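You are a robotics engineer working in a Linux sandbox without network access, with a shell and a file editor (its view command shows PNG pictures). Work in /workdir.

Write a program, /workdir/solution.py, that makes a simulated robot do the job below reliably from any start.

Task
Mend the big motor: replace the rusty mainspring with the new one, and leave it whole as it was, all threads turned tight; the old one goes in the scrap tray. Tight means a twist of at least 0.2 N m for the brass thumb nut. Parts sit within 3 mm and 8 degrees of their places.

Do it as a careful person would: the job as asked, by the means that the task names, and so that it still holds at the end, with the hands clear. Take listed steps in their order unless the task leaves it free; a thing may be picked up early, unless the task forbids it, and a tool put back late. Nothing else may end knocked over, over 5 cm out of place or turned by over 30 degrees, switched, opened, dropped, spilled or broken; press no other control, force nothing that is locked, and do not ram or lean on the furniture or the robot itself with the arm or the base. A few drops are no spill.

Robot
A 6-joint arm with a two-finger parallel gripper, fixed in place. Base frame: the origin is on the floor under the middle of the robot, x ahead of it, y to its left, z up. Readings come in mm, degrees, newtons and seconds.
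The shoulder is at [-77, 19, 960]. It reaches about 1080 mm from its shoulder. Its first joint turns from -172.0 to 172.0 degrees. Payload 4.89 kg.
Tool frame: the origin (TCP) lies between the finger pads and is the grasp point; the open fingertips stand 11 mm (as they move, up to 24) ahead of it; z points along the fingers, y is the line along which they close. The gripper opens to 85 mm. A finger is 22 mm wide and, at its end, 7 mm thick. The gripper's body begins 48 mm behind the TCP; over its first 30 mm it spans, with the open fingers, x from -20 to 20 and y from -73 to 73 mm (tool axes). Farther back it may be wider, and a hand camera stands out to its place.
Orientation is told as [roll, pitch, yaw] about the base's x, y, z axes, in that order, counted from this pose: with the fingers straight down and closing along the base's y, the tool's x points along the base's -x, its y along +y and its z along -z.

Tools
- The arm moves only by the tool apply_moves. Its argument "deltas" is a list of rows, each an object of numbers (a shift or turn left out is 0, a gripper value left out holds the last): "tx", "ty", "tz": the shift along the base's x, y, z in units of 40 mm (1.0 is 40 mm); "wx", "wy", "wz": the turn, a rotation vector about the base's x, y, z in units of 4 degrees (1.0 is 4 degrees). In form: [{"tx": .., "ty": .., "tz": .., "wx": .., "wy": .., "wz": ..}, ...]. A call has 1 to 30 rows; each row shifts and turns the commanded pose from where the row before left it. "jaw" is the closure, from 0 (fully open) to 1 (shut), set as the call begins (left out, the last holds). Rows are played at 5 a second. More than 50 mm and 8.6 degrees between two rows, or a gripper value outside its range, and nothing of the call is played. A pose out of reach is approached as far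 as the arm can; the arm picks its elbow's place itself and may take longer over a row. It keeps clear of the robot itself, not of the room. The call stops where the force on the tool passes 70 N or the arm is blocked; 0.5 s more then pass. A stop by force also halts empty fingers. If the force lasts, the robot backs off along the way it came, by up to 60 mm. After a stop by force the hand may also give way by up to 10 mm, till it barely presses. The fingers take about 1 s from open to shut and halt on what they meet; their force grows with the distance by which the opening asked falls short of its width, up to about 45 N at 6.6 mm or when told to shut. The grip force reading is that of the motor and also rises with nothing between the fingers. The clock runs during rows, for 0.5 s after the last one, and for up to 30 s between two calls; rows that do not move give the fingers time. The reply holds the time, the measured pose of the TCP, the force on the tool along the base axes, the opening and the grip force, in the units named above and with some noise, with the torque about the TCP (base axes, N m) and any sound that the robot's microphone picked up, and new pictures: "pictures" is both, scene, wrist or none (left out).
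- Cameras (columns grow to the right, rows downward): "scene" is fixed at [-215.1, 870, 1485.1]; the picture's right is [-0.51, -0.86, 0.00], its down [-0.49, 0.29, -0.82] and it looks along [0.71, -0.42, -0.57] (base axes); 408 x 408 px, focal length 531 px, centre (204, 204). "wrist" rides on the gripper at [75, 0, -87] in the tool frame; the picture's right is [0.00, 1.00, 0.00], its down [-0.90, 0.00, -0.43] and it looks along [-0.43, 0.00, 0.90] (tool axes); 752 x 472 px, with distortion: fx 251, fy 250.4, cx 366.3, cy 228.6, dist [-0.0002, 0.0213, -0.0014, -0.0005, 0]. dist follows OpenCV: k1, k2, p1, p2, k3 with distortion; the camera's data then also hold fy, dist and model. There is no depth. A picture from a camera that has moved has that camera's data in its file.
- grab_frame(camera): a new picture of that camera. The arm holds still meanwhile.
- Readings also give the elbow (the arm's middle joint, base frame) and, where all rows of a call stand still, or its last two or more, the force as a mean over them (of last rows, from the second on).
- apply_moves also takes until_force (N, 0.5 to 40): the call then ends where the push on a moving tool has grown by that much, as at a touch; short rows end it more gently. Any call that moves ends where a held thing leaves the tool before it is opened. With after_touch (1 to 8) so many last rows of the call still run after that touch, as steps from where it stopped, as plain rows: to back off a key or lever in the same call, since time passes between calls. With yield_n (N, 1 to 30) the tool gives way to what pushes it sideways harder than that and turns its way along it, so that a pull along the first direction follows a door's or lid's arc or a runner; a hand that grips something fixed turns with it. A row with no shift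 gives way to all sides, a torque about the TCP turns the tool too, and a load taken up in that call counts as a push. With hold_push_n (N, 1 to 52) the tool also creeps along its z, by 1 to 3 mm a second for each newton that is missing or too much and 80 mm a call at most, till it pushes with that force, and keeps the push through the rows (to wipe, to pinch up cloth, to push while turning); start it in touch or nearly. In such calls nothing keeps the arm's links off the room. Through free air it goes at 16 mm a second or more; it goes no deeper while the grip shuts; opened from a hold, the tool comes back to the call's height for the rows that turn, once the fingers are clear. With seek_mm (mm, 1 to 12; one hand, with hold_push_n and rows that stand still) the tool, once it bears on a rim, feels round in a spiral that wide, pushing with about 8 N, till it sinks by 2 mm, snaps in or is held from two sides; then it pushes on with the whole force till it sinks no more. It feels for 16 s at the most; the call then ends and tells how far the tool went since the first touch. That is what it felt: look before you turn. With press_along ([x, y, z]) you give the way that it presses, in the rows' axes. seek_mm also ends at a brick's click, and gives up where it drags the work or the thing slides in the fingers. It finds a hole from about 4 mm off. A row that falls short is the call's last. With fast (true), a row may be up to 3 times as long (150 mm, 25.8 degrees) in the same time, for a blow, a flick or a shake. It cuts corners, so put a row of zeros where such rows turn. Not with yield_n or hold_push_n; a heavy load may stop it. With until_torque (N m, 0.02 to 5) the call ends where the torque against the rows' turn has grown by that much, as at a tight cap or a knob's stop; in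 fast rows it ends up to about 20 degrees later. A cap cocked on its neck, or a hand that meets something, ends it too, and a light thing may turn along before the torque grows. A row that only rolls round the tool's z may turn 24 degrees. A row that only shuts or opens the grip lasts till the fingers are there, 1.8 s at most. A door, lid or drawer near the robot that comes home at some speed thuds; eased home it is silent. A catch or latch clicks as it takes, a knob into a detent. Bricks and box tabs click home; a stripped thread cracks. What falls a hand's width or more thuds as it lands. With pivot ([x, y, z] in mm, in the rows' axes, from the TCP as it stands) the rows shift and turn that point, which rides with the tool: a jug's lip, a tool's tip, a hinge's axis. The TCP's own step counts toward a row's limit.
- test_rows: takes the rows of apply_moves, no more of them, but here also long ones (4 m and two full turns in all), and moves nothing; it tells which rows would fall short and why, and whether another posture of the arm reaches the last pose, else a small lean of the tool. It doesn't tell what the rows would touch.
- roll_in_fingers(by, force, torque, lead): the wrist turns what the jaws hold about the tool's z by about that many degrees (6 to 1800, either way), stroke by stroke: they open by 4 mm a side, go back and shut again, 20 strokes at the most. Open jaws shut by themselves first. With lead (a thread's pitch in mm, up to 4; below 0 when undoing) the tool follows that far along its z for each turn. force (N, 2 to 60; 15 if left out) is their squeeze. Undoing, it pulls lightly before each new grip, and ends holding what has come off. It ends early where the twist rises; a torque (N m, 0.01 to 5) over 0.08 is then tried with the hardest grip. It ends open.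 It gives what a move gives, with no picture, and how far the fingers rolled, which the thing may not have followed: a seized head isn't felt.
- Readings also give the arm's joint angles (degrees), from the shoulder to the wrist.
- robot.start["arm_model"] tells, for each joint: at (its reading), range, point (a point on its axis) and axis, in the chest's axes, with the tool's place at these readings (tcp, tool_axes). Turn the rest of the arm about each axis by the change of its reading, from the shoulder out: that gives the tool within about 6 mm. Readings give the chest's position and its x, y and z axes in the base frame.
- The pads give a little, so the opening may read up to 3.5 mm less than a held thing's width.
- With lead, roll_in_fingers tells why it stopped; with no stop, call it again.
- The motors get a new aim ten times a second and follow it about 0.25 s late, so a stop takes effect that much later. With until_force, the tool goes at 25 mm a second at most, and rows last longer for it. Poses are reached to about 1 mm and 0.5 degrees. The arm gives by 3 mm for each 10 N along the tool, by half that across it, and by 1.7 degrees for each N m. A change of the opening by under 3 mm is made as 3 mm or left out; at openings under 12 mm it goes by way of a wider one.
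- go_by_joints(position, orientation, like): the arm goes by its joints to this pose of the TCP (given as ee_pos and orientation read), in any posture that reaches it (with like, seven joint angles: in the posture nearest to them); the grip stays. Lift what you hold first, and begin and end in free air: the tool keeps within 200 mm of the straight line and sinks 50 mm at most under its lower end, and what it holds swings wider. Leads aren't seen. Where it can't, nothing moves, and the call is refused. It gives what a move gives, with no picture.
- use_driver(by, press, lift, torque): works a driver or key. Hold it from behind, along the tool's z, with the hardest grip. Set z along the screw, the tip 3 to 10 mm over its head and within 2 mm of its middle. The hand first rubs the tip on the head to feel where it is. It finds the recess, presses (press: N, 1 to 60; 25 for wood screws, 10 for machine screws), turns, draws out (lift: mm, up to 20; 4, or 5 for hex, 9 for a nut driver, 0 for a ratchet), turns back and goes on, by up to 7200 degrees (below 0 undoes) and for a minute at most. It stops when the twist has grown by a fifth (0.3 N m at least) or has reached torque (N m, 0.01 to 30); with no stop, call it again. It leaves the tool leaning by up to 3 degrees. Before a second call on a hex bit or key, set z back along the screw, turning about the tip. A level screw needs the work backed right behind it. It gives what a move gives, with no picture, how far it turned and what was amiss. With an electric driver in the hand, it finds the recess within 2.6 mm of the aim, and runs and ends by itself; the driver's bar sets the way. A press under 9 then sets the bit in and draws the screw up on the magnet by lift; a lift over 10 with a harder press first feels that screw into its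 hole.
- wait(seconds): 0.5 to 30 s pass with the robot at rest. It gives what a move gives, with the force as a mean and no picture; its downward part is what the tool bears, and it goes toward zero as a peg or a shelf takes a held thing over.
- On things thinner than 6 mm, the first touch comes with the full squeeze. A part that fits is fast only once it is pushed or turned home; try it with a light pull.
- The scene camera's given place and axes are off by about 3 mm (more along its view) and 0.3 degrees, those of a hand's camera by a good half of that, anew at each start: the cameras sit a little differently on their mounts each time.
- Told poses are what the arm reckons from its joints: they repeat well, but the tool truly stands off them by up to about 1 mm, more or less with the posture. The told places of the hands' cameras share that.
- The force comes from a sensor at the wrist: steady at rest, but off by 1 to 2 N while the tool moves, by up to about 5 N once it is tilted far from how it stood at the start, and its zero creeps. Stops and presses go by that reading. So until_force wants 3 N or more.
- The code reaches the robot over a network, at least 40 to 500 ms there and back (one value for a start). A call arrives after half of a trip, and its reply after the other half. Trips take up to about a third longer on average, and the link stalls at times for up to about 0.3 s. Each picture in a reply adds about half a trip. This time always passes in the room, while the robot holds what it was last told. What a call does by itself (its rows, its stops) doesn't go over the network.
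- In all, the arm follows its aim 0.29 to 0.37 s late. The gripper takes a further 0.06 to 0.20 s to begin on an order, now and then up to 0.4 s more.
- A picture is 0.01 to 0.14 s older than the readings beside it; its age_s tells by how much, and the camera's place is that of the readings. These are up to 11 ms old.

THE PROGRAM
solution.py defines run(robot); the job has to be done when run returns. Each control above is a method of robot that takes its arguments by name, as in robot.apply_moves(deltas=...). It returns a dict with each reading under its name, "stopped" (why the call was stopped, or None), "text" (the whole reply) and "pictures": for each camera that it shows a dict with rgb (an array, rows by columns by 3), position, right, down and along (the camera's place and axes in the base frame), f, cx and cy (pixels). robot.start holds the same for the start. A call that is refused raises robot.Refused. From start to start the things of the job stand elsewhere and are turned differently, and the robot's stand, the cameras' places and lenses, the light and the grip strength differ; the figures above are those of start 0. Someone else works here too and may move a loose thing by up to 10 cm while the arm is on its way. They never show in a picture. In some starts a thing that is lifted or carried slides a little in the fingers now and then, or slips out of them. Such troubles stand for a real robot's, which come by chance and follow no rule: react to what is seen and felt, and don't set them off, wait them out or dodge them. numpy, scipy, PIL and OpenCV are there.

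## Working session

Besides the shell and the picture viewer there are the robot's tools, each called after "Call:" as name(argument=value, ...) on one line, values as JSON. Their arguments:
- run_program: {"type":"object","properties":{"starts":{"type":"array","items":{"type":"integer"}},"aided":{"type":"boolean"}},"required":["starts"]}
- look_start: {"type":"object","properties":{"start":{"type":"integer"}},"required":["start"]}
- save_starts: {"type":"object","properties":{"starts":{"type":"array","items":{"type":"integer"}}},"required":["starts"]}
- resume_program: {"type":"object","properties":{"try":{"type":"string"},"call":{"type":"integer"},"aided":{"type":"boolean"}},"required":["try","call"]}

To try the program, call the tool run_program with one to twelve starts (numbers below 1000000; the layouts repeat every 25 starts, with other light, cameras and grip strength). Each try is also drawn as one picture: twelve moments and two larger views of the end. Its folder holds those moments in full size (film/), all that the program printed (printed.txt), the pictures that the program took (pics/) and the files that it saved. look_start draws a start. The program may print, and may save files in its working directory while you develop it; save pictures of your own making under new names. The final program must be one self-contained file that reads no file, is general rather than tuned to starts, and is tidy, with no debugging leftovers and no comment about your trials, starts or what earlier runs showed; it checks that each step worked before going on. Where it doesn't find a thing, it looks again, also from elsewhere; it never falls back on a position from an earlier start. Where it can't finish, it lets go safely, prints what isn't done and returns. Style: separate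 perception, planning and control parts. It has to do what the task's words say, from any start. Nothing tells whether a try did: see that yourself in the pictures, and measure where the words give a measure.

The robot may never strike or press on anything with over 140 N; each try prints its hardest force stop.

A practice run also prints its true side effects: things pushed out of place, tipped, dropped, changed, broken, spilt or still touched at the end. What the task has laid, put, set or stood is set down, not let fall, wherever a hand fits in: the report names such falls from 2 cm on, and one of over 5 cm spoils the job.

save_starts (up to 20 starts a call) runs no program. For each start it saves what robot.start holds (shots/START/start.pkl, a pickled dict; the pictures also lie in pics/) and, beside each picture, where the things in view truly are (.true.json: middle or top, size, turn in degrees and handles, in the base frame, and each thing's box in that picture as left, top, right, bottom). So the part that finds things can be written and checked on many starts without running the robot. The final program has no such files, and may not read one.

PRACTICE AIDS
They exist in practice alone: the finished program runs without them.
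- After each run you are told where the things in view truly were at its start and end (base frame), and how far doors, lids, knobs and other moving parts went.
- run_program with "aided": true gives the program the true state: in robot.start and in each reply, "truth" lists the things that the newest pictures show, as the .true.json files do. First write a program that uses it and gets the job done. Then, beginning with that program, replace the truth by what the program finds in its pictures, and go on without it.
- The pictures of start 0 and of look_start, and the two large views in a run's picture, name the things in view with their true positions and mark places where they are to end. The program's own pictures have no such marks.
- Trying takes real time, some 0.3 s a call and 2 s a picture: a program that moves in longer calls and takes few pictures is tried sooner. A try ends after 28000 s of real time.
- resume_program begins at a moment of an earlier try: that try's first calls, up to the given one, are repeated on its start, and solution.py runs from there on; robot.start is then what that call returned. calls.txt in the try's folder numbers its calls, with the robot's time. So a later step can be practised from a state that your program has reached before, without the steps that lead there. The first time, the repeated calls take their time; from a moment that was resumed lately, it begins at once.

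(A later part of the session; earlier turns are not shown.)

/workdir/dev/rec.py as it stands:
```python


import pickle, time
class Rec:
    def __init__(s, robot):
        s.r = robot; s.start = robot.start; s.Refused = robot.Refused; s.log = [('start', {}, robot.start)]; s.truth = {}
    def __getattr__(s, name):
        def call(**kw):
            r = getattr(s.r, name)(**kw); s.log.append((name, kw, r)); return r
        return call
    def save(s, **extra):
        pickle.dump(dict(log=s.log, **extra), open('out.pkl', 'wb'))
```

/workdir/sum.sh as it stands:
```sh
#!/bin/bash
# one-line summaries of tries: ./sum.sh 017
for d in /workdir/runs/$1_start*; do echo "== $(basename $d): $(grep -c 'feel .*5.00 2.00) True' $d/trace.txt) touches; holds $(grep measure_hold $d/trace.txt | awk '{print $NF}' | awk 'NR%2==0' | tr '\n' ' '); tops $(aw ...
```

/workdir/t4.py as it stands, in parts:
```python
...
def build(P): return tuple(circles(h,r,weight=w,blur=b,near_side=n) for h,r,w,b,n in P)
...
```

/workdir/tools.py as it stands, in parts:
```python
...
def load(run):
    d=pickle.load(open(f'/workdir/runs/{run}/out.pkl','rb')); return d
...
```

Call:
run_program(starts=[82,87,88,89,90,91,92,93,94,95,96,97], aided=true)

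```text
start 82: the program ran to its end; ended at 1841 s after 515 calls; force stops 0; side effects: none; picture: runs/033_start82/film.png
truly, at the start (base frame, mm): new mainspring middle [698.0, 509.0, 769.0], turned 169.0 degrees; brass train wheel middle [620.0, 645.0, 795.0], turned -45.0 degrees; green top plate middle [612.0, 654.0, 812.0], turned -45.0 degrees; brass thumb nut middle [567.0, 699.0, 824.0], turned -45.0 degrees; brass thumb nut middle [657.0, 609.0, 824.0], turned -45.0 degrees; black winding knob middle [595.0, 671.0, 832.0], turned -45.0 degrees; rusty mainspring middle [595.0, 671.0, 785.0], turned -45.0 degrees; scrap tray top [820.0, 438.0, 764.0], turned -45.0 degrees; scrap tray middle [820.0, 438.0, 772.0], turned -45.0 degrees
truly, at the end (base frame, mm): new mainspring middle [594.0, 671.0, 785.0], turned 169.0 degrees; brass train wheel middle [620.0, 645.0, 795.0], turned -45.0 degrees; green top plate middle [611.0, 654.0, 812.0], turned -45.0 degrees; brass thumb nut middle [567.0, 699.0, 824.0], turned -135.0 degrees; brass thumb nut middle [656.0, 609.0, 824.0], turned 16.0 degrees; black winding knob middle [594.0, 671.0, 832.0], turned -45.0 degrees; rusty mainspring middle [820.0, 438.0, 773.0], turned -130.0 degrees; scrap tray top [820.0, 438.0, 764.0], turned -45.0 degrees; big clockwork motor middle [611.0, 654.0, 798.0], turned -45.0 degrees; tachometer spindle middle [791.0, 794.0, 770.0], turned to -0.0 degrees (shut 0.0, open 360.0); hand tachometer middle [834.0, 728.0, 772.0], turned 123.0 degrees; broken mainspring middle [855.0, 603.0, 764.0], turned -45.0 degrees; scrap tray middle [820.0, 438.0, 772.0], turned -45.0 degrees; cork work board middle [640.0, 944.0, 764.0], turned -44.0 degrees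; black lead plug middle [859.0, 874.0, 767.0], turned -45.0 degrees
truly, parts that move: zero button slides from 0 (shut) to 3 (open) mm: -0 at the start, -0 to -0 on the way, -0 at the end; tachometer spindle turns from 0 (shut) to 360 (open) degrees: -0 at the start, -0 to -0 on the way, -0 at the end; tachometer pointer turns from 0 (shut) to 270 (open) degrees: 0 at the start, 0 to 0 on the way, 0 at the end; kitchen scale tare button slides from 0 (shut) to 2 (open) mm: -0 at the start, -0 to -0 on the way, -0 at the end; smooth black clockwork motor winding square turns from 0 (shut) to -360 (open) degrees: 0 at the start, 0 to 0 on the way, 0 at the end; smooth black clockwork motor drive shaft turns from 0 (shut) to 360 (open) degrees: 0 at the start, 0 to 0 on the way, 0 at the end
the second thumb nut slipped out of the fingers; trying again
The motor is mended.

start 87: the program ran to its end; ended at 1639 s after 465 calls; force stops 0; side effects: none; picture: runs/033_start87/film.png
truly, at the start (base frame, mm): new mainspring middle [677.0, 623.0, 769.0], turned 41.0 degrees; green top plate middle [541.0, 725.0, 812.0], turned -45.0 degrees; brass thumb nut middle [496.0, 770.0, 824.0], turned -45.0 degrees; brass thumb nut middle [586.0, 680.0, 824.0], turned -45.0 degrees; black winding knob middle [524.0, 742.0, 832.0], turned -45.0 degrees; rusty mainspring middle [524.0, 742.0, 785.0], turned -45.0 degrees; scrap tray top [749.0, 509.0, 764.0], turned -45.0 degrees
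truly, at the end (base frame, mm): new mainspring middle [523.0, 742.0, 785.0], turned 42.0 degrees; brass train wheel middle [549.0, 716.0, 795.0], turned -45.0 degrees; green top plate middle [540.0, 725.0, 812.0], turned -45.0 degrees; brass thumb nut middle [496.0, 770.0, 824.0], turned -114.0 degrees; brass thumb nut middle [586.0, 680.0, 824.0], turned 42.0 degrees; black winding knob middle [524.0, 742.0, 832.0], turned -45.0 degrees; rusty mainspring middle [750.0, 509.0, 773.0], turned -135.0 degrees; scrap tray top [749.0, 509.0, 764.0], turned -45.0 degrees; big clockwork motor middle [541.0, 725.0, 798.0], turned -45.0 degrees; zero button middle [774.0, 782.0, 783.0], slid to -0.0 (shut 0.0, open 3.0); tachometer spindle middle [720.0, 865.0, 770.0], turned to -0.0 degrees (shut 0.0, open 360.0); hand tachometer middle [763.0, 799.0, 772.0], turned 123.0 degrees; broken mainspring middle [784.0, 674.0, 764.0], turned -45.0 degrees; scrap tray middle [749.0, 509.0, 772.0], turned -45.0 degrees; cork work board middle [569.0, 1015.0, 764.0], turned -44.0 degrees; black lead plug middle [788.0, 945.0, 767.0], turned -45.0 degrees
truly, parts that move: zero button slides from 0 (shut) to 3 (open) mm: -0 at the start, -0 to -0 on the way, -0 at the end; tachometer spindle turns from 0 (shut) to 360 (open) degrees: -0 at the start, -0 to -0 on the way, -0 at the end; kitchen scale tare button slides from 0 (shut) to 2 (open) mm: -0 at the start, -0 to -0 on the way, -0 at the end; tachometer pointer turns from 0 (shut) to 270 (open) degrees: 0 at the start, 0 to 0 on the way, 0 at the end; smooth black clockwork motor winding square turns from 0 (shut) to -360 (open) degrees: 0 at the start, 0 to 0 on the way, 0 at the end
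The motor is mended.

start 88: the program ran to its end; ended at 2093 s after 603 calls; force stops 0; side effects: none; picture: runs/033_start88/film.png
truly, at the start (base frame, mm): new mainspring middle [705.0, 558.0, 769.0], turned -50.0 degrees; brass train wheel middle [550.0, 645.0, 795.0], turned -45.0 degrees; green top plate middle [541.0, 654.0, 812.0], turned -45.0 degrees; brass thumb nut middle [496.0, 699.0, 824.0], turned -45.0 degrees; brass thumb nut middle [586.0, 609.0, 824.0], turned -45.0 degrees; black winding knob middle [524.0, 671.0, 832.0], turned -45.0 degrees; rusty mainspring middle [524.0, 671.0, 785.0], turned -45.0 degrees; scrap tray top [643.0, 450.0, 764.0], turned 65.0 degrees; big clockwork motor middle [541.0, 654.0, 798.0], turned -45.0 degrees; scrap tray middle [643.0, 450.0, 772.0], turned 65.0 degrees
truly, at the end (base frame, mm): new mainspring middle [524.0, 672.0, 785.0], turned -50.0 degrees; brass train wheel middle [550.0, 646.0, 795.0], turned -45.0 degrees; green top plate middle [541.0, 655.0, 812.0], turned -45.0 degrees; brass thumb nut middle [496.0, 699.0, 824.0], turned 48.0 degrees; brass thumb nut middle [586.0, 609.0, 824.0], turned 61.0 degrees; black winding knob middle [524.0, 671.0, 832.0], turned -45.0 degrees; rusty mainspring middle [643.0, 451.0, 773.0], turned 155.0 degrees; scrap tray top [643.0, 450.0, 764.0], turned 65.0 degrees; big clockwork motor middle [541.0, 654.0, 798.0], turned -45.0 degrees; scrap tray middle [643.0, 450.0, 772.0], turned 65.0 degrees; zero button middle [775.0, 711.0, 783.0], slid to -0.0 (shut 0.0, open 3.0); tachometer spindle middle [721.0, 794.0, 770.0], turned to -0.0 degrees (shut 0.0, open 360.0); hand tachometer middle [764.0, 728.0, 772.0],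 turned 123.0 degrees; broken mainspring middle [785.0, 603.0, 764.0], turned -45.0 degrees; cork work board middle [569.0, 944.0, 764.0], turned -44.0 degrees; black lead plug middle [789.0, 874.0, 767.0], turned -45.0 degrees
truly, parts that move: zero button slides from 0 (shut) to 3 (open) mm: -0 at the start, -0 to -0 on the way, -0 at the end; tachometer spindle turns from 0 (shut) to 360 (open) degrees: -0 at the start, -0 to -0 on the way, -0 at the end; tachometer pointer turns from 0 (shut) to 270 (open) degrees: 0 at the start, 0 to 0 on the way, 0 at the end; kitchen scale tare button slides from 0 (shut) to 2 (open) mm: -0 at the start, -0 to -0 on the way, -0 at the end; smooth black clockwork motor winding square turns from 0 (shut) to -360 (open) degrees: 0 at the start, 0 to 0 on the way, 0 at the end; electric motor reversing lever turns from 0 (shut) to 28 (open) degrees: 0 at the start, 0 to 0 on the way, 0 at the end; smooth black clockwork motor drive shaft turns from 0 (shut) to 360 (open) degrees: 0 at the start, 0 to 0 on the way, 0 at the end; smooth black motor brake lever turns from 0 (shut) to -22 (open) degrees: 0 at the start, 0 to 0 on the way, 0 at the end
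the second thumb nut slipped out of the fingers; trying again
the second thumb nut slipped out of the fingers; trying again
The motor is mended.

start 89: the program ran to its end; ended at 1734 s after 450 calls; force stops 0; side effects: none; picture: runs/033_start89/film.png
truly, at the start (base frame, mm): new mainspring middle [669.0, 348.0, 769.0], turned -119.0 degrees; brass train wheel middle [620.0, 504.0, 795.0], turned -45.0 degrees; green top plate middle [611.0, 513.0, 812.0], turned -45.0 degrees; brass thumb nut middle [567.0, 558.0, 824.0], turned -45.0 degrees; brass thumb nut middle [656.0, 468.0, 824.0], turned -45.0 degrees; black winding knob middle [594.0, 530.0, 832.0], turned -45.0 degrees; rusty mainspring middle [594.0, 530.0, 785.0], turned -45.0 degrees; scrap tray top [820.0, 297.0, 764.0], turned -45.0 degrees; big clockwork motor middle [611.0, 513.0, 798.0], turned -45.0 degrees; scrap tray middle [820.0, 297.0, 772.0], turned -45.0 degrees
truly, at the end (base frame, mm): new mainspring middle [594.0, 530.0, 785.0], turned -119.0 degrees; brass train wheel middle [620.0, 504.0, 795.0], turned -45.0 degrees; green top plate middle [612.0, 513.0, 812.0], turned -45.0 degrees; brass thumb nut middle [566.0, 558.0, 824.0], turned 26.0 degrees; brass thumb nut middle [657.0, 468.0, 824.0], turned 6.0 degrees; black winding knob middle [594.0, 530.0, 832.0], turned -46.0 degrees; rusty mainspring middle [819.0, 297.0, 773.0], turned -135.0 degrees; scrap tray top [820.0, 297.0, 764.0], turned -45.0 degrees; big clockwork motor middle [612.0, 513.0, 798.0], turned -45.0 degrees; zero button middle [845.0, 570.0, 783.0], slid to -0.0 (shut 0.0, open 3.0); tachometer spindle middle [791.0, 653.0, 770.0], turned to -0.0 degrees (shut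 0.0, open 360.0); hand tachometer middle [834.0, 587.0, 772.0], turned 123.0 degrees; broken mainspring middle [855.0, 462.0, 764.0], turned -45.0 degrees; scrap tray middle [820.0, 297.0, 772.0], turned -45.0 degrees; cork work board middle [645.0, 807.0, 764.0], turned -45.0 degrees; black lead plug middle [859.0, 732.0, 767.0], turned -45.0 degrees
truly, parts that move: tachometer spindle turns from 0 (shut) to 360 (open) degrees: -0 at the start, -0 to -0 on the way, -0 at the end; tachometer pointer turns from 0 (shut) to 270 (open) degrees: 0 at the start, 0 to 0 on the way, 0 at the end; zero button slides from 0 (shut) to 3 (open) mm: -0 at the start, -0 to -0 on the way, -0 at the end; smooth black clockwork motor winding square turns from 0 (shut) to -360 (open) degrees: 0 at the start, 0 to 0 on the way, 0 at the end; smooth black clockwork motor drive shaft turns from 0 (shut) to 360 (open) degrees: 0 at the start, 0 to 0 on the way, 0 at the end; kitchen scale tare button slides from 0 (shut) to 2 (open) mm: -0 at the start, -0 to -0 on the way, -0 at the end; crackle black clockwork motor drive shaft turns from 0 (shut) to 360 (open) degrees: 0 at the start, 0 to 0 on the way, 0 at the end
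The motor is mended.

start 90: the program ran to its end; ended at 1875 s after 548 calls; force stops 0; side effects: none; picture: runs/033_start90/film.png
truly, at the start (base frame, mm): new mainspring middle [580.0, 525.0, 769.0], turned 56.0 degrees; ratchet wheel middle [595.0, 671.0, 804.0], turned -45.0 degrees; brass train wheel middle [620.0, 645.0, 795.0], turned -45.0 degrees; green top plate middle [612.0, 654.0, 812.0], turned -45.0 degrees; brass thumb nut middle [567.0, 699.0, 824.0], turned -45.0 degrees; brass thumb nut middle [657.0, 609.0, 824.0], turned -45.0 degrees; black winding knob middle [595.0, 671.0, 832.0], turned -45.0 degrees; rusty mainspring middle [595.0, 671.0, 785.0], turned -45.0 degrees; scrap tray top [820.0, 438.0, 764.0], turned -45.0 degrees
truly, at the end (base frame, mm): new mainspring middle [595.0, 671.0, 785.0], turned 56.0 degrees; brass train wheel middle [620.0, 645.0, 795.0], turned -45.0 degrees; green top plate middle [612.0, 654.0, 812.0], turned -45.0 degrees; brass thumb nut middle [567.0, 698.0, 824.0], turned 33.0 degrees; brass thumb nut middle [657.0, 609.0, 824.0], turned -29.0 degrees; black winding knob middle [595.0, 670.0, 832.0], turned -45.0 degrees; rusty mainspring middle [820.0, 439.0, 773.0], turned -135.0 degrees; scrap tray top [820.0, 438.0, 764.0], turned -45.0 degrees; big clockwork motor middle [612.0, 654.0, 798.0], turned -45.0 degrees; zero button middle [845.0, 711.0, 783.0], slid to -0.0 (shut 0.0, open 3.0); tachometer spindle middle [791.0, 794.0, 770.0], turned to -0.0 degrees (shut 0.0, open 360.0); hand tachometer middle [834.0, 728.0, 772.0], turned 123.0 degrees; broken mainspring middle [855.0, 603.0, 764.0], turned -45.0 degrees; scrap tray middle [820.0, 438.0, 772.0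], turned -45.0 degrees; cork work board middle [640.0, 944.0, 764.0], turned -44.0 degrees; black lead plug middle [859.0, 874.0, 767.0], turned -45.0 degrees
truly, parts that move: tachometer spindle turns from 0 (shut) to 360 (open) degrees: -0 at the start, -0 to -0 on the way, -0 at the end; tachometer pointer turns from 0 (shut) to 270 (open) degrees: 0 at the start, 0 to 0 on the way, 0 at the end; zero button slides from 0 (shut) to 3 (open) mm: -0 at the start, -0 to -0 on the way, -0 at the end; kitchen scale tare button slides from 0 (shut) to 2 (open) mm: -0 at the start, -0 to -0 on the way, -0 at the end; smooth black clockwork motor winding square turns from 0 (shut) to -360 (open) degrees: 0 at the start, 0 to 0 on the way, 0 at the end; smooth black clockwork motor drive shaft turns from 0 (shut) to 360 (open) degrees: 0 at the start, 0 to 0 on the way, 0 at the end
the second thumb nut slipped out of the fingers; trying again
The motor is mended.

start 91: the program ran to its end; ended at 1859 s after 505 calls; force stops 0; side effects: none; picture: runs/033_start91/film.png
truly, at the start (base frame, mm): new mainspring middle [833.0, 511.0, 769.0], turned 71.0 degrees; brass train wheel middle [656.0, 610.0, 795.0], turned -45.0 degrees; green top plate middle [647.0, 619.0, 812.0], turned -45.0 degrees; brass thumb nut middle [602.0, 664.0, 824.0], turned -45.0 degrees; brass thumb nut middle [692.0, 574.0, 824.0], turned -45.0 degrees; black winding knob middle [630.0, 636.0, 832.0], turned -45.0 degrees; rusty mainspring middle [630.0, 636.0, 785.0], turned -45.0 degrees; scrap tray top [749.0, 407.0, 764.0], turned 52.0 degrees; big clockwork motor middle [647.0, 619.0, 798.0], turned -45.0 degrees
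truly, at the end (base frame, mm): new mainspring middle [630.0, 636.0, 785.0], turned 131.0 degrees; brass train wheel middle [656.0, 610.0, 795.0], turned -46.0 degrees; green top plate middle [647.0, 618.0, 812.0], turned -45.0 degrees; brass thumb nut middle [602.0, 663.0, 824.0], turned -73.0 degrees; brass thumb nut middle [692.0, 574.0, 824.0], turned 25.0 degrees; black winding knob middle [630.0, 635.0, 832.0], turned -46.0 degrees; rusty mainspring middle [749.0, 406.0, 773.0], turned 142.0 degrees; scrap tray top [749.0, 407.0, 764.0], turned 52.0 degrees; big clockwork motor middle [647.0, 619.0, 798.0], turned -45.0 degrees; scrap tray middle [749.0, 407.0, 772.0], turned 52.0 degrees; zero button middle [881.0, 676.0, 783.0], slid to -0.0 (shut 0.0, open 3.0); tachometer spindle middle [827.0, 759.0, 770.0], turned to -0.0 degrees (shut 0.0, open 360.0); hand tachometer middle [870.0, 692.0, 772.0], turned 123.0 degrees; broken mainspring middle [891.0, 568.0, 764.0], turned -45.0 degrees; cork work board middle [675.0, 909.0, 764.0], turned -44.0 degrees; black lead plug middle [895.0, 838.0, 767.0], turned -45.0 degrees
truly, parts that move: zero button slides from 0 (shut) to 3 (open) mm: -0 at the start, -0 to -0 on the way, -0 at the end; tachometer spindle turns from 0 (shut) to 360 (open) degrees: -0 at the start, -0 to -0 on the way, -0 at the end; tachometer pointer turns from 0 (shut) to 270 (open) degrees: 0 at the start, 0 to 0 on the way, 0 at the end; kitchen scale tare button slides from 0 (shut) to 2 (open) mm: -0 at the start, -0 to -0 on the way, -0 at the end; smooth black clockwork motor winding square turns from 0 (shut) to -360 (open) degrees: 0 at the start, 0 to 0 on the way, 0 at the end; electric motor reversing lever turns from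 0 (shut) to 28 (open) degrees: 0 at the start, 0 to 0 on the way, 0 at the end; outer terminal nut turns from 0 (shut) to 360 (open) degrees: -0 at the start, -0 to -0 on the way, -0 at the end; inner terminal nut turns from 0 (shut) to 360 (open) degrees: -0 at the start, -0 to -0 on the way, -0 at the end
the first thumb nut is no longer where it was; trying again
The motor is mended.

start 92: the program ran to its end; ended at 1575 s after 444 calls; force stops 0; side effects: none; picture: runs/033_start92/film.png
truly, at the start (base frame, mm): new mainspring middle [711.0, 367.0, 769.0], turned -148.0 degrees; brass train wheel middle [656.0, 539.0, 795.0], turned -45.0 degrees; green top plate middle [647.0, 548.0, 812.0], turned -45.0 degrees; brass thumb nut middle [602.0, 593.0, 824.0], turned -45.0 degrees; brass thumb nut middle [692.0, 503.0, 824.0], turned -45.0 degrees; black winding knob middle [630.0, 565.0, 832.0], turned -45.0 degrees; rusty mainspring middle [630.0, 565.0, 785.0], turned -45.0 degrees; scrap tray top [856.0, 332.0, 764.0], turned -45.0 degrees; big clockwork motor middle [647.0, 548.0, 798.0], turned -45.0 degrees
truly, at the end (base frame, mm): new mainspring middle [630.0, 565.0, 785.0], turned -149.0 degrees; brass train wheel middle [656.0, 539.0, 795.0], turned -45.0 degrees; green top plate middle [647.0, 548.0, 812.0], turned -45.0 degrees; brass thumb nut middle [602.0, 593.0, 824.0], turned 26.0 degrees; brass thumb nut middle [692.0, 503.0, 824.0], turned 25.0 degrees; black winding knob middle [630.0, 565.0, 832.0], turned -45.0 degrees; rusty mainspring middle [855.0, 331.0, 773.0], turned -135.0 degrees; scrap tray top [856.0, 332.0, 764.0], turned -45.0 degrees; big clockwork motor middle [647.0, 548.0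, 798.0], turned -45.0 degrees; zero button middle [881.0, 605.0, 783.0], slid to -0.0 (shut 0.0, open 3.0); tachometer spindle middle [827.0, 688.0, 770.0], turned to -0.0 degrees (shut 0.0, open 360.0); hand tachometer middle [870.0, 622.0, 772.0], turned 123.0 degrees; broken mainspring middle [891.0, 497.0, 764.0], turned -45.0 degrees; scrap tray middle [856.0, 332.0, 772.0], turned -45.0 degrees; cork work board middle [675.0, 838.0, 764.0], turned -44.0 degrees; black lead plug middle [895.0, 767.0, 767.0], turned -45.0 degrees
truly, parts that move: tachometer spindle turns from 0 (shut) to 360 (open) degrees: -0 at the start, -0 to -0 on the way, -0 at the end; kitchen scale tare button slides from 0 (shut) to 2 (open) mm: -0 at the start, -0 to -0 on the way, -0 at the end; tachometer pointer turns from 0 (shut) to 270 (open) degrees: 0 at the start, 0 to 0 on the way, 0 at the end; zero button slides from 0 (shut) to 3 (open) mm: -0 at the start, -0 to -0 on the way, -0 at the end; smooth black clockwork motor winding square turns from 0 (shut) to -360 (open) degrees: 0 at the start, 0 to 0 on the way, 0 at the end; smooth black clockwork motor drive shaft turns from 0 (shut) to 360 (open) degrees: 0 at the start, 0 to 0 on the way, 0 at the end; smooth black motor brake lever turns from 0 (shut) to -22 (open) degrees: 0 at the start, 0 to 0 on the way, 0 at the end; smooth black motor reversing lever turns from 0 (shut) to -20 (open) degrees: 0 at the start, 0 to 0 on the way, 0 at the end
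The motor is mended.

start 93: the program ran to its end; ended at 1600 s after 475 calls; force stops 0; side effects: none; picture: runs/033_start93/film.png
truly, at the start (base frame, mm): new mainspring middle [647.0, 530.0, 769.0], turned 58.0 degrees; brass train wheel middle [550.0, 645.0, 795.0], turned -45.0 degrees; green top plate middle [541.0, 654.0, 812.0], turned -45.0 degrees; brass thumb nut middle [496.0, 699.0, 824.0], turned -45.0 degrees; brass thumb nut middle [586.0, 609.0, 824.0], turned -45.0 degrees; black winding knob middle [524.0, 671.0, 832.0], turned -45.0 degrees; rusty mainspring middle [524.0, 671.0, 785.0], turned -45.0 degrees; scrap tray top [750.0, 438.0, 764.0], turned -45.0 degrees
truly, at the end (base frame, mm): new mainspring middle [524.0, 671.0, 785.0], turned 59.0 degrees; brass train wheel middle [549.0, 645.0, 795.0], turned -46.0 degrees; green top plate middle [541.0, 654.0, 812.0], turned -45.0 degrees; brass thumb nut middle [496.0, 699.0, 824.0], turned 46.0 degrees; brass thumb nut middle [586.0, 609.0, 824.0], turned 41.0 degrees; black winding knob middle [524.0, 671.0, 832.0], turned -44.0 degrees; rusty mainspring middle [748.0, 438.0, 773.0], turned -125.0 degrees; scrap tray top [750.0, 438.0, 764.0], turned -45.0 degrees; big clockwork motor middle [541.0, 654.0, 798.0], turned -45.0 degrees; zero button middle [775.0, 711.0, 783.0], slid to -0.0 (shut 0.0, open 3.0); tachometer spindle middle [721.0, 794.0, 770.0], turned to -0.0 degrees (shut 0.0, open 360.0); hand tachometer middle [764.0, 728.0, 772.0], turned 123.0 degrees; broken mainspring middle [785.0, 603.0, 764.0], turned -45.0 degrees; scrap tray middle [750.0, 438.0, 772.0], turned -45.0 degrees; cork work board middle [569.0, 944.0, 764.0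], turned -44.0 degrees; black lead plug middle [789.0, 874.0, 767.0], turned -45.0 degrees
truly, parts that move: zero button slides from 0 (shut) to 3 (open) mm: -0 at the start, -0 to -0 on the way, -0 at the end; tachometer spindle turns from 0 (shut) to 360 (open) degrees: -0 at the start, -0 to -0 on the way, -0 at the end; tachometer pointer turns from 0 (shut) to 270 (open) degrees: 0 at the start, 0 to 0 on the way, 0 at the end; kitchen scale tare button slides from 0 (shut) to 2 (open) mm: -0 at the start, -0 to -0 on the way, -0 at the end; smooth black clockwork motor winding square turns from 0 (shut) to -360 (open) degrees: 0 at the start, 0 to 0 on the way, 0 at the end; smooth black clockwork motor drive shaft turns from 0 (shut) to 360 (open) degrees: 0 at the start, 0 to 0 on the way, 0 at the end; electric motor reversing lever turns from 0 (shut) to 28 (open) degrees: 0 at the start, 0 to 0 on the way, 0 at the end; smooth black motor brake lever turns from 0 (shut) to -22 (open) degrees: 0 at the start, 0 to 0 on the way, 0 at the end
The motor is mended.

start 94: the program ran to its end; ended at 1797 s after 497 calls; force stops 0; side effects: none; picture: runs/033_start94/film.png
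truly, at the start (base frame, mm): new mainspring middle [611.0, 413.0, 769.0], turned -110.0 degrees; brass train wheel middle [550.0, 575.0, 795.0], turned -45.0 degrees; green top plate middle [541.0, 583.0, 812.0], turned -45.0 degrees; brass thumb nut middle [496.0, 628.0, 824.0], turned -45.0 degrees; brass thumb nut middle [586.0, 538.0, 824.0], turned -45.0 degrees; black winding knob middle [524.0, 600.0, 832.0], turned -45.0 degrees; rusty mainspring middle [524.0, 600.0, 785.0], turned -45.0 degrees; scrap tray top [750.0, 368.0, 764.0], turned -45.0 degrees; big clockwork motor middle [541.0, 583.0, 798.0], turned -45.0 degrees
truly, at the end (base frame, mm): new mainspring middle [524.0, 600.0, 785.0], turned -110.0 degrees; brass train wheel middle [549.0, 574.0, 795.0], turned -45.0 degrees; green top plate middle [541.0, 583.0, 812.0], turned -45.0 degrees; brass thumb nut middle [496.0, 628.0, 824.0], turned 1.0 degrees; brass thumb nut middle [586.0, 538.0, 824.0], turned 26.0 degrees; black winding knob middle [524.0, 600.0, 832.0], turned -45.0 degrees; rusty mainspring middle [748.0, 368.0, 773.0], turned -135.0 degrees; scrap tray top [750.0, 368.0, 764.0], turned -45.0 degrees; big clockwork motor middle [541.0, 583.0, 798.0], turned -45.0 degrees; tachometer spindle middle [722.0, 726.0, 770.0], turned to -0.0 degrees (shut 0.0, open 360.0); hand tachometer middle [764.0, 658.0, 772.0], turned 122.0 degrees; broken mainspring middle [785.0, 533.0, 764.0], turned -45.0 degrees; scrap tray middle [750.0, 368.0, 772.0], turned -45.0 degrees; cork work board middle [569.0, 873.0, 764.0], turned -44.0 degrees; black lead plug middle [789.0, 803.0, 767.0], turned -45.0 degrees
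truly, parts that move: tachometer pointer turns from 0 (shut) to 270 (open) degrees: 0 at the start, 0 to 0 on the way, 0 at the end; tachometer spindle turns from 0 (shut) to 360 (open) degrees: -0 at the start, -0 to -0 on the way, -0 at the end; zero button slides from 0 (shut) to 3 (open) mm: -0 at the start, -0 to -0 on the way, -0 at the end; smooth black clockwork motor winding square turns from 0 (shut) to -360 (open) degrees: 0 at the start, 0 to 0 on the way, 0 at the end; smooth black clockwork motor drive shaft turns from 0 (shut) to 360 (open) degrees: 0 at the start, 0 to 0 on the way, 0 at the end; kitchen scale tare button slides from 0 (shut) to 2 (open) mm: -0 at the start, -0 to -0 on the way, -0 at the end; electric motor reversing lever turns from 0 (shut) to 28 (open) degrees: 0 at the start, 0 to 0 on the way, 0 at the end; smooth black motor brake lever turns from 0 (shut) to -22 (open) degrees: 0 at the start, 0 to 0 on the way, 0 at the end
the train wheel slipped out of the fingers; trying again
the top plate slipped out of the fingers; trying again
The motor is mended.

start 95: the program ran to its end; ended at 1807 s after 459 calls; force stops 0; side effects: none; picture: runs/033_start95/film.png
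truly, at the start (base frame, mm): new mainspring middle [726.0, 517.0, 769.0], turned 179.0 degrees; brass train wheel middle [585.0, 610.0, 795.0], turned -45.0 degrees; green top plate middle [576.0, 619.0, 812.0], turned -45.0 degrees; brass thumb nut middle [531.0, 664.0, 824.0], turned -45.0 degrees; brass thumb nut middle [621.0, 574.0, 824.0], turned -45.0 degrees; black winding knob middle [559.0, 636.0, 832.0], turned -45.0 degrees; rusty mainspring middle [559.0, 636.0, 785.0], turned -45.0 degrees; scrap tray top [785.0, 403.0, 764.0], turned -45.0 degrees
truly, at the end (base frame, mm): new mainspring middle [559.0, 635.0, 785.0], turned 179.0 degrees; brass train wheel middle [585.0, 610.0, 795.0], turned -45.0 degrees; green top plate middle [576.0, 618.0, 812.0], turned -46.0 degrees; brass thumb nut middle [531.0, 663.0, 824.0], turned 47.0 degrees; brass thumb nut middle [620.0, 573.0, 824.0], turned 23.0 degrees; black winding knob middle [559.0, 635.0, 832.0], turned -46.0 degrees; rusty mainspring middle [785.0, 404.0, 773.0], turned -135.0 degrees; scrap tray top [785.0, 403.0, 764.0], turned -45.0 degrees; big clockwork motor middle [576.0, 618.0, 798.0], turned -45.0 degrees; zero button middle [810.0, 676.0, 783.0], slid to -0.0 (shut 0.0, open 3.0); tachometer spindle middle [756.0, 759.0, 770.0], turned to -0.0 degrees (shut 0.0, open 360.0); hand tachometer middle [799.0, 692.0, 772.0], turned 123.0 degrees; broken mainspring middle [820.0, 568.0, 764.0], turned -45.0 degrees; scrap tray middle [785.0, 403.0, 772.0], turned -45.0 degrees; cork work board middle [605.0, 909.0, 764.0], turned -44.0 degrees; black lead plug middle [824.0, 838.0, 767.0], turned -45.0 degrees
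truly, parts that move: zero button slides from 0 (shut) to 3 (open) mm: -0 at the start, -0 to -0 on the way, -0 at the end; tachometer spindle turns from 0 (shut) to 360 (open) degrees: -0 at the start, -0 to -0 on the way, -0 at the end; tachometer pointer turns from 0 (shut) to 270 (open) degrees: 0 at the start, 0 to 0 on the way, 0 at the end; smooth black clockwork motor winding square turns from 0 (shut) to -360 (open) degrees: 0 at the start, 0 to 0 on the way, 0 at the end; smooth black clockwork motor drive shaft turns from 0 (shut) to 360 (open) degrees: 0 at the start, 0 to 0 on the way, 0 at the end; kitchen scale tare button slides from 0 (shut) to 2 (open) mm: -0 at the start, -0 to -0 on the way, -0 at the end; electric motor reversing lever turns from 0 (shut) to 28 (open) degrees: 0 at the start, 0 to 0 on the way, 0 at the end; smooth black motor brake lever turns from 0 (shut) to -22 (open) degrees: 0 at the start, 0 to 0 on the way, 0 at the end
The motor is mended.

start 96: the program ran to its end; ended at 1640 s after 445 calls; force stops 0; side effects: none; picture: runs/033_start96/film.png
truly, at the start (base frame, mm): new mainspring middle [739.0, 440.0, 769.0], turned 13.0 degrees; brass train wheel middle [656.0, 539.0, 795.0], turned -45.0 degrees; green top plate middle [647.0, 548.0, 812.0], turned -45.0 degrees; brass thumb nut middle [602.0, 593.0, 824.0], turned -45.0 degrees; brass thumb nut middle [692.0, 503.0, 824.0], turned -45.0 degrees; black winding knob middle [630.0, 565.0, 832.0], turned -45.0 degrees; rusty mainspring middle [630.0, 565.0, 785.0], turned -45.0 degrees; scrap tray top [824.0, 352.0, 764.0], turned 43.0 degrees
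truly, at the end (base frame, mm): new mainspring middle [630.0, 565.0, 785.0], turned 12.0 degrees; brass train wheel middle [655.0, 539.0, 795.0], turned -46.0 degrees; green top plate middle [647.0, 548.0, 812.0], turned -45.0 degrees; brass thumb nut middle [602.0, 593.0, 824.0], turned 26.0 degrees; brass thumb nut middle [691.0, 503.0, 824.0], turned 17.0 degrees; black winding knob middle [630.0, 565.0, 832.0], turned -45.0 degrees; rusty mainspring middle [824.0, 352.0, 773.0], turned 132.0 degrees; scrap tray top [825.0, 352.0, 764.0], turned 43.0 degrees; big clockwork motor middle [646.0, 548.0, 798.0], turned -45.0 degrees; zero button middle [881.0, 605.0, 783.0], slid to -0.0 (shut 0.0, open 3.0); tachometer spindle middle [827.0, 688.0, 770.0], turned to -0.0 degrees (shut 0.0, open 360.0); hand tachometer middle [870.0, 622.0, 772.0], turned 123.0 degrees; broken mainspring middle [891.0, 497.0, 764.0], turned -45.0 degrees; scrap tray middle [825.0, 352.0, 772.0], turned 43.0 degrees; cork work board middle [675.0, 838.0, 764.0], turned -44.0 degrees; black lead plug middle [895.0, 767.0, 767.0], turned -45.0 degrees
truly, parts that move: tachometer pointer turns from 0 (shut) to 270 (open) degrees: 0 at the start, 0 to 0 on the way, 0 at the end; tachometer spindle turns from 0 (shut) to 360 (open) degrees: -0 at the start, -0 to -0 on the way, -0 at the end; zero button slides from 0 (shut) to 3 (open) mm: -0 at the start, -0 to -0 on the way, -0 at the end; smooth black clockwork motor winding square turns from 0 (shut) to -360 (open) degrees: 0 at the start, 0 to 0 on the way, 0 at the end; smooth black clockwork motor drive shaft turns from 0 (shut) to 360 (open) degrees: 0 at the start, 0 to 0 on the way, 0 at the end; kitchen scale tare button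 slides from 0 (shut) to 2 (open) mm: -0 at the start, -0 to -0 on the way, -0 at the end; electric motor reversing lever turns from 0 (shut) to 28 (open) degrees: 0 at the start, 0 to 0 on the way, 0 at the end; smooth black motor brake lever turns from 0 (shut) to -22 (open) degrees: 0 at the start, 0 to 0 on the way, 0 at the end
The motor is mended.

start 97: the program ran to its end; ended at 1640 s after 469 calls; force stops 0; side effects: none; picture: runs/033_start97/film.png
truly, at the start (base frame, mm): new mainspring middle [532.0, 752.0, 769.0], turned 95.0 degrees; brass train wheel middle [620.0, 575.0, 795.0], turned -45.0 degrees; green top plate middle [612.0, 583.0, 812.0], turned -45.0 degrees; brass thumb nut middle [567.0, 628.0, 824.0], turned -45.0 degrees; brass thumb nut middle [657.0, 538.0, 824.0], turned -45.0 degrees; black winding knob middle [595.0, 600.0, 832.0], turned -45.0 degrees; rusty mainspring middle [595.0, 600.0, 785.0], turned -45.0 degrees; scrap tray top [820.0, 368.0, 764.0], turned -45.0 degrees; big clockwork motor middle [612.0, 583.0, 798.0], turned -45.0 degrees
truly, at the end (base frame, mm): new mainspring middle [595.0, 600.0, 785.0], turned 94.0 degrees; brass train wheel middle [620.0, 574.0, 795.0], turned -45.0 degrees; green top plate middle [611.0, 583.0, 812.0], turned -45.0 degrees; brass thumb nut middle [567.0, 628.0, 824.0], turned 48.0 degrees; brass thumb nut middle [656.0, 538.0, 824.0], turned 21.0 degrees; black winding knob middle [595.0, 600.0, 832.0], turned -45.0 degrees; rusty mainspring middle [820.0, 367.0, 773.0], turned -135.0 degrees; scrap tray top [820.0, 368.0, 764.0], turned -45.0 degrees; big clockwork motor middle [611.0, 583.0, 798.0], turned -45.0 degrees; zero button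 middle [845.0, 640.0, 783.0], slid to -0.0 (shut 0.0, open 3.0); tachometer spindle middle [791.0, 723.0, 770.0], turned to -0.0 degrees (shut 0.0, open 360.0); hand tachometer middle [834.0, 657.0, 772.0], turned 123.0 degrees; broken mainspring middle [855.0, 533.0, 764.0], turned -45.0 degrees; scrap tray middle [820.0, 368.0, 772.0], turned -45.0 degrees; cork work board middle [640.0, 873.0, 764.0], turned -44.0 degrees; black lead plug middle [859.0, 803.0, 767.0], turned -45.0 degrees
truly, parts that move: zero button slides from 0 (shut) to 3 (open) mm: -0 at the start, -0 to -0 on the way, -0 at the end; tachometer spindle turns from 0 (shut) to 360 (open) degrees: -0 at the start, -0 to -0 on the way, -0 at the end; tachometer pointer turns from 0 (shut) to 270 (open) degrees: 0 at the start, 0 to 0 on the way, 0 at the end; smooth black clockwork motor winding square turns from 0 (shut) to -360 (open) degrees: 0 at the start, 0 to 0 on the way, 0 at the end; smooth black clockwork motor drive shaft turns from 0 (shut) to 360 (open) degrees: 0 at the start, 0 to 0 on the way, 0 at the end; kitchen scale tare button slides from 0 (shut) to 2 (open) mm: -0 at the start, -0 to -0 on the way, -0 at the end; smooth black motor brake lever turns from 0 (shut) to -22 (open) degrees: 0 at the start, 0 to 0 on the way, 0 at the end; smooth black motor reversing lever turns from 0 (shut) to -20 (open) degrees: 0 at the start, 0 to 0 on the way, 0 at the end
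The motor is mended.
```

```bash
cd /workdir; ./sum.sh 033 | cut -c1-170; ls dev; cat build.sh; sed -n '70,140p' dev/trace.py
```

```text
== 033_start82: 7 touches; holds 0.16 0.21 0.19 0.10 0.07 0.38 0.48 ; tops 0.10 0.00 -0.20 -0.10 -0.10 -0.20 -0.10 ; tw 0.34/0.38 0.37/0.46 
 343  1165s PRINT the second thumb nut slipped out of the fingers; trying again
== 033_start87: 7 touches; holds 0.03 0.09 0.09 0.20 0.10 0.56 0.18 ; tops 0.10 0.00 0.10 -0.10 0.10 0.00 0.10 ; tw 0.42/0.5 0.44/0.51 
== 033_start88: 7 touches; holds 0.05 0.13 0.38 0.12 0.15 0.05 0.23 ; tops 0.40 0.40 0.10 0.20 0.40 0.40 0.40 ; tw 0.35/0.37 0.36/0.37 
 342  1152s PRINT the second thumb nut slipped out of the fingers; trying again
 368  1230s PRINT the second thumb nut slipped out of the fingers; trying again
== 033_start89: 7 touches; holds 0.20 0.33 0.07 0.24 0.21 0.50 0.22 ; tops -0.20 -0.20 -0.10 -0.10 0.00 0.00 -0.20 ; tw 0.39/0.39 0.35/0.44 
== 033_start90: 7 touches; holds 0.19 0.30 0.21 0.07 0.57 0.21 0.06 ; tops 0.20 0.10 -0.10 0.30 0.10 0.00 0.00 ; tw 0.3/0.37 0.35/0.45 
 327  1093s PRINT the second thumb nut slipped out of the fingers; trying again
== 033_start91: 7 touches; holds 0.43 0.42 0.11 0.61 0.34 0.09 0.19 0.18 ; tops 0.00 -0.10 -0.30 -0.10 -0.10 0.00 -0.20 ; tw 0.35/0.43 0.39/0.37 
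 389  1462s PRINT the first thumb nut is no longer where it was; trying again
== 033_start92: 7 touches; holds 0.05 0.07 0.08 0.16 0.10 0.53 0.01 ; tops -0.30 -0.20 -0.20 -0.10 0.30 0.00 0.10 ; tw 0.41/0.42 0.42/0.39 
== 033_start93: 7 touches; holds 0.15 0.22 0.11 0.14 0.07 0.45 0.19 ; tops 0.20 0.00 0.10 0.20 0.10 0.10 0.10 ; tw 0.36/0.42 0.4/0.43 
== 033_start94: 7 touches; holds 0.10 0.46 0.13 0.20 0.21 0.61 0.17 ; tops -0.10 -0.10 0.00 -0.10 -0.20 -0.10 -0.30 ; tw 0.36/0.38 0.37/0.41 
 161   748s PRINT the train wheel slipped out of the fingers; trying again
 309  1110s PRINT the top plate slipped out of the fingers; trying again
== 033_start95: 7 touches; holds 0.12 0.36 0.07 0.20 0.10 0.30 0.33 ; tops 0.20 0.30 0.20 0.10 0.20 0.20 0.30 ; tw 0.4/0.44 0.38/0.42 
== 033_start96: 7 touches; holds 0.06 0.40 0.06 0.21 0.04 0.21 0.17 ; tops -0.10 0.10 -0.10 0.00 0.10 0.20 0.10 ; tw 0.41/0.43 0.35/0.38 
== 033_start97: 7 touches; holds 0.08 0.06 0.10 0.11 0.14 0.36 0.02 ; tops 0.00 0.00 -0.20 -0.10 0.00 0.00 0.00 ; tw 0.4/0.41 0.35/0.38 
chaos.py
lay.py
plate.py
rec.py
survey.py
trace.py
#!/bin/bash
cd /workdir; cat src/[a-e]_*.py > solution.py
if [ -n "$1" ]; then cat dev/rec.py >> solution.py; for f in "$@"; do cat dev/$f.py >> solution.py; done; fi
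python3 -m py_compile solution.py
_JOBS = []
_wrap(Job, '__init__', after=lambda r, j, *a: _JOBS.append(j))
def run(robot):
    rec = _REC[0] = Rec(robot)
    try: _run(rec)
    except Exception: print(traceback.format_exc())
    open('trace.txt', 'w').write('\n'.join(_LOG) + '\n')
    j = _JOBS[-1]
    rec.save(sights=_SIGHTS, lies=_LIES, mount=j.arm.mount, foot=j.motor and j.motor.foot, yaw=j.motor and j.motor.yaw)
```

```bash
cd /workdir && cat dev/rec.py && cat > dev/replay.py <<'E'

# practice only: rebuild the job's state from the log of an earlier try, then go on with the resumed robot
import pickle as _pk
_RUN, _CALL = open('/workdir/dev/replay.txt').read().split() if False else ('RUNNAME', 'CALLNO')
class _Replay:
    def __init__(s, robot):
        s.robot = robot; s.Refused = robot.Refused
        s.old = _pk.load(open(f'/workdir/runs/{_RUN}/out.pkl', 'rb'))['log']; s.i = 0; s.start = s.old[0][2]
    def __getattr__(s, name):
        def call(**k):
            s.i += 1
            if s.i <= int(_CALL):
                assert s.old[s.i][0] == name, (s.i, name)
                return s.old[s.i][2]
            return getattr(s.robot, name)(**k)
        return call
_run_traced = run
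def run(robot): _run_traced(_Replay(robot))
E
cat > replay.sh <<'E'
#!/bin/bash
# ./replay.sh RUN CALL : dev build that goes on from that call of that try
cd /workdir; ./build.sh trace replay; sed -i "s/RUNNAME/$1/; s/CALLNO/$2/" solution.py
E
chmod +x replay.sh; ./replay.sh 032_start82 150
```

```text
import pickle, time
class Rec:
    def __init__(s, robot):
        s.r = robot; s.start = robot.start; s.Refused = robot.Refused; s.log = [('start', {}, robot.start)]; s.truth = {}
    def __getattr__(s, name):
        def call(**kw):
            r = getattr(s.r, name)(**kw); s.log.append((name, kw, r)); return r
        return call
    def save(s, **extra):
        pickle.dump(dict(log=s.log, **extra), open('out.pkl', 'wb'))
```

Call:
resume_program(try="032_start82", call=150, aided=true)

```text
start 82: the program ran to its end; ended at 1990 s after 403 calls; force stops 0; side effects: none; picture: runs/034_start82/film.png
truly, at the start (base frame, mm): new mainspring middle [698.0, 509.0, 769.0], turned 169.0 degrees; brass train wheel middle [620.0, 645.0, 795.0], turned -45.0 degrees; green top plate middle [612.0, 654.0, 812.0], turned -45.0 degrees; brass thumb nut middle [567.0, 699.0, 824.0], turned -45.0 degrees; brass thumb nut middle [657.0, 609.0, 824.0], turned -45.0 degrees; black winding knob middle [595.0, 671.0, 832.0], turned -45.0 degrees; rusty mainspring middle [595.0, 671.0, 785.0], turned -45.0 degrees; scrap tray top [820.0, 438.0, 764.0], turned -45.0 degrees; scrap tray middle [820.0, 438.0, 772.0], turned -45.0 degrees
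truly, at the end (base frame, mm): new mainspring middle [595.0, 671.0, 785.0], turned 168.0 degrees; brass train wheel middle [620.0, 646.0, 795.0], turned -46.0 degrees; green top plate middle [612.0, 654.0, 812.0], turned -45.0 degrees; brass thumb nut middle [567.0, 699.0, 824.0], turned 61.0 degrees; brass thumb nut middle [657.0, 609.0, 824.0], turned 25.0 degrees; black winding knob middle [595.0, 671.0, 832.0], turned -45.0 degrees; rusty mainspring middle [820.0, 438.0, 773.0], turned -135.0 degrees; scrap tray top [820.0, 438.0, 764.0], turned -45.0 degrees; big clockwork motor middle [612.0, 654.0, 798.0], turned -45.0 degrees; tachometer spindle middle [791.0, 794.0, 770.0], turned to -0.0 degrees (shut 0.0, open 360.0); hand tachometer middle [834.0, 728.0, 772.0], turned 123.0 degrees; broken mainspring middle [855.0, 603.0, 764.0], turned -45.0 degrees; scrap tray middle [820.0, 438.0, 772.0], turned -45.0 degrees; cork work board middle [640.0, 944.0, 764.0], turned -44.0 degrees; black lead plug middle [859.0, 874.0, 767.0], turned -45.0 degrees
truly, parts that move: zero button slides from 0 (shut) to 3 (open) mm: -0 at the start, -0 to -0 on the way, -0 at the end; tachometer spindle turns from 0 (shut) to 360 (open) degrees: -0 at the start, -0 to -0 on the way, -0 at the end; kitchen scale tare button slides from 0 (shut) to 2 (open) mm: -0 at the start, -0 to -0 on the way, -0 at the end; electric motor reversing lever turns from 0 (shut) to 28 (open) degrees: 0 at the start, 0 to 0 on the way, 0 at the end; tachometer pointer turns from 0 (shut) to 270 (open) degrees: 0 at the start, 0 to 0 on the way, 0 at the end; outer terminal nut turns from 0 (shut) to 360 (open) degrees: -0 at the start, -0 to -0 on the way, -0 at the end; electric motor shaft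 turns from 0 (shut) to 360 (open) degrees: 0 at the start, 0 to 0 on the way, 0 at the end; smooth black motor reversing lever turns from 0 (shut) to -20 (open) degrees: 0 at the start, 0 to 0 on the way, 0 at the end
the top plate slipped out of the fingers; trying again
the fingers did not close on the top plate; trying again
the top plate had to be drawn within reach; trying again
the top plate slipped out of the fingers; trying again
The motor is mended.
```

```bash
cd /workdir && awk '$1>=150 && $1<=200' runs/034_start82/trace.txt | cut -c1-200 | head -50; grep -n "slipped" runs/034_start82/trace.txt | cut -c1-150
```

```text
 150   721s   sight_fallen_plate ((   ) (457.4 887.7 759.5 y137.86)) -> (<459.0 893.6 764.0 tilt 93 to 136> 11.95)
 150   721s > shove_plate ( <459.0 893.6 764.0 tilt 93 to 136> [488.4 924.3 781.3 y46.3 l35] [-55.3, -57.8, -0.0] 70.00)
 155   754s     feel ([-55.3, -57.8, -0.0] 4.00 4.00) True [468.6, 903.4, 781.0]  w 69.9
 155   754s PRINT the top plate had to be drawn within reach; trying again
 155   754s > recover ( the top plate had to be drawn within reach)
 156   757s > take_off ( top plate)
 156   757s > find ( top plate)
 160   764s   survey
 160   764s   sight_tray ( [611.3, 653.9, 759.5] 0.20) -> None
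 168   779s   sight_fallen_plate ((   ) (443.3 873.4 759.5 y136.12)) -> (<445.5 879.6 763.7 tilt 93 to 135> 13.51)
 168   779s > set_right ( top plate <445.5 879.6 763.7 tilt 93 to 135> ((240.69 [494.0 830.3 784.8 y134.5 l32] 50.70 ) (206.00 [481.5 843.0 784.5 y134.5 l38] 50.70 )))
 168   779s    way [481.5 843.0 784.5 y134.5 l38] width 50.70 hold lean 38 [-25.0, 0.0, 51.3]
 178   807s     feel ([0.0, 0.0, 88.0] 12.00 3.00) False [481.4, 843.4, 870.9] foot (445.3 879.8 845.8 y134.62) w 51.3
 178   807s > park ()
 178   807s   choose_spot ( (611.3 653.9 759.5 y-45.00)  ) -> (455.7 653.9 759.5 y-45.00)
 184   826s     feel ([-0.0, -0.0, -37.0] 4.00 4.00) False [419.8, 690.2, 792.4] foot (456.1 654.0 767.3 y-44.82) w 51.3
 185   829s     feel ([-0.0, -0.0, -18.0] 4.00 1.00) True [419.4, 690.4, 784.5] foot (455.8 654.2 759.6 y-44.86) w 51.3
 185   829s   lower_onto ( (455.7 653.9 759.5 y-45.00)) -> 0.11
 192   848s    sight top plate score 0.86 moved [-0.3, 1.8, 0.0] yaw 1.51 TRUE d=[0.5, 0.0, 0.5] tilt 0 yaw 137.0
 192   848s > take_off ( ratchet wheel)
 194   855s   motor (611.5 654.0 759.5 y-45.05)
 198   867s     feel ([-0.0, -0.0, -10.0] 4.00 1.00) True [594.3, 670.8, 836.5]  w 9.9
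 199   869s   feel_top ( ratchet wheel) -> 0.10
65: 120   656s PRINT the top plate slipped out of the fingers; trying again
66: 120   656s > recover ( the top plate slipped out of the fingers)
189: 366  1285s PRINT the top plate slipped out of the fingers; trying again
190: 366  1285s > recover ( the top plate slipped out of the fingers)
```

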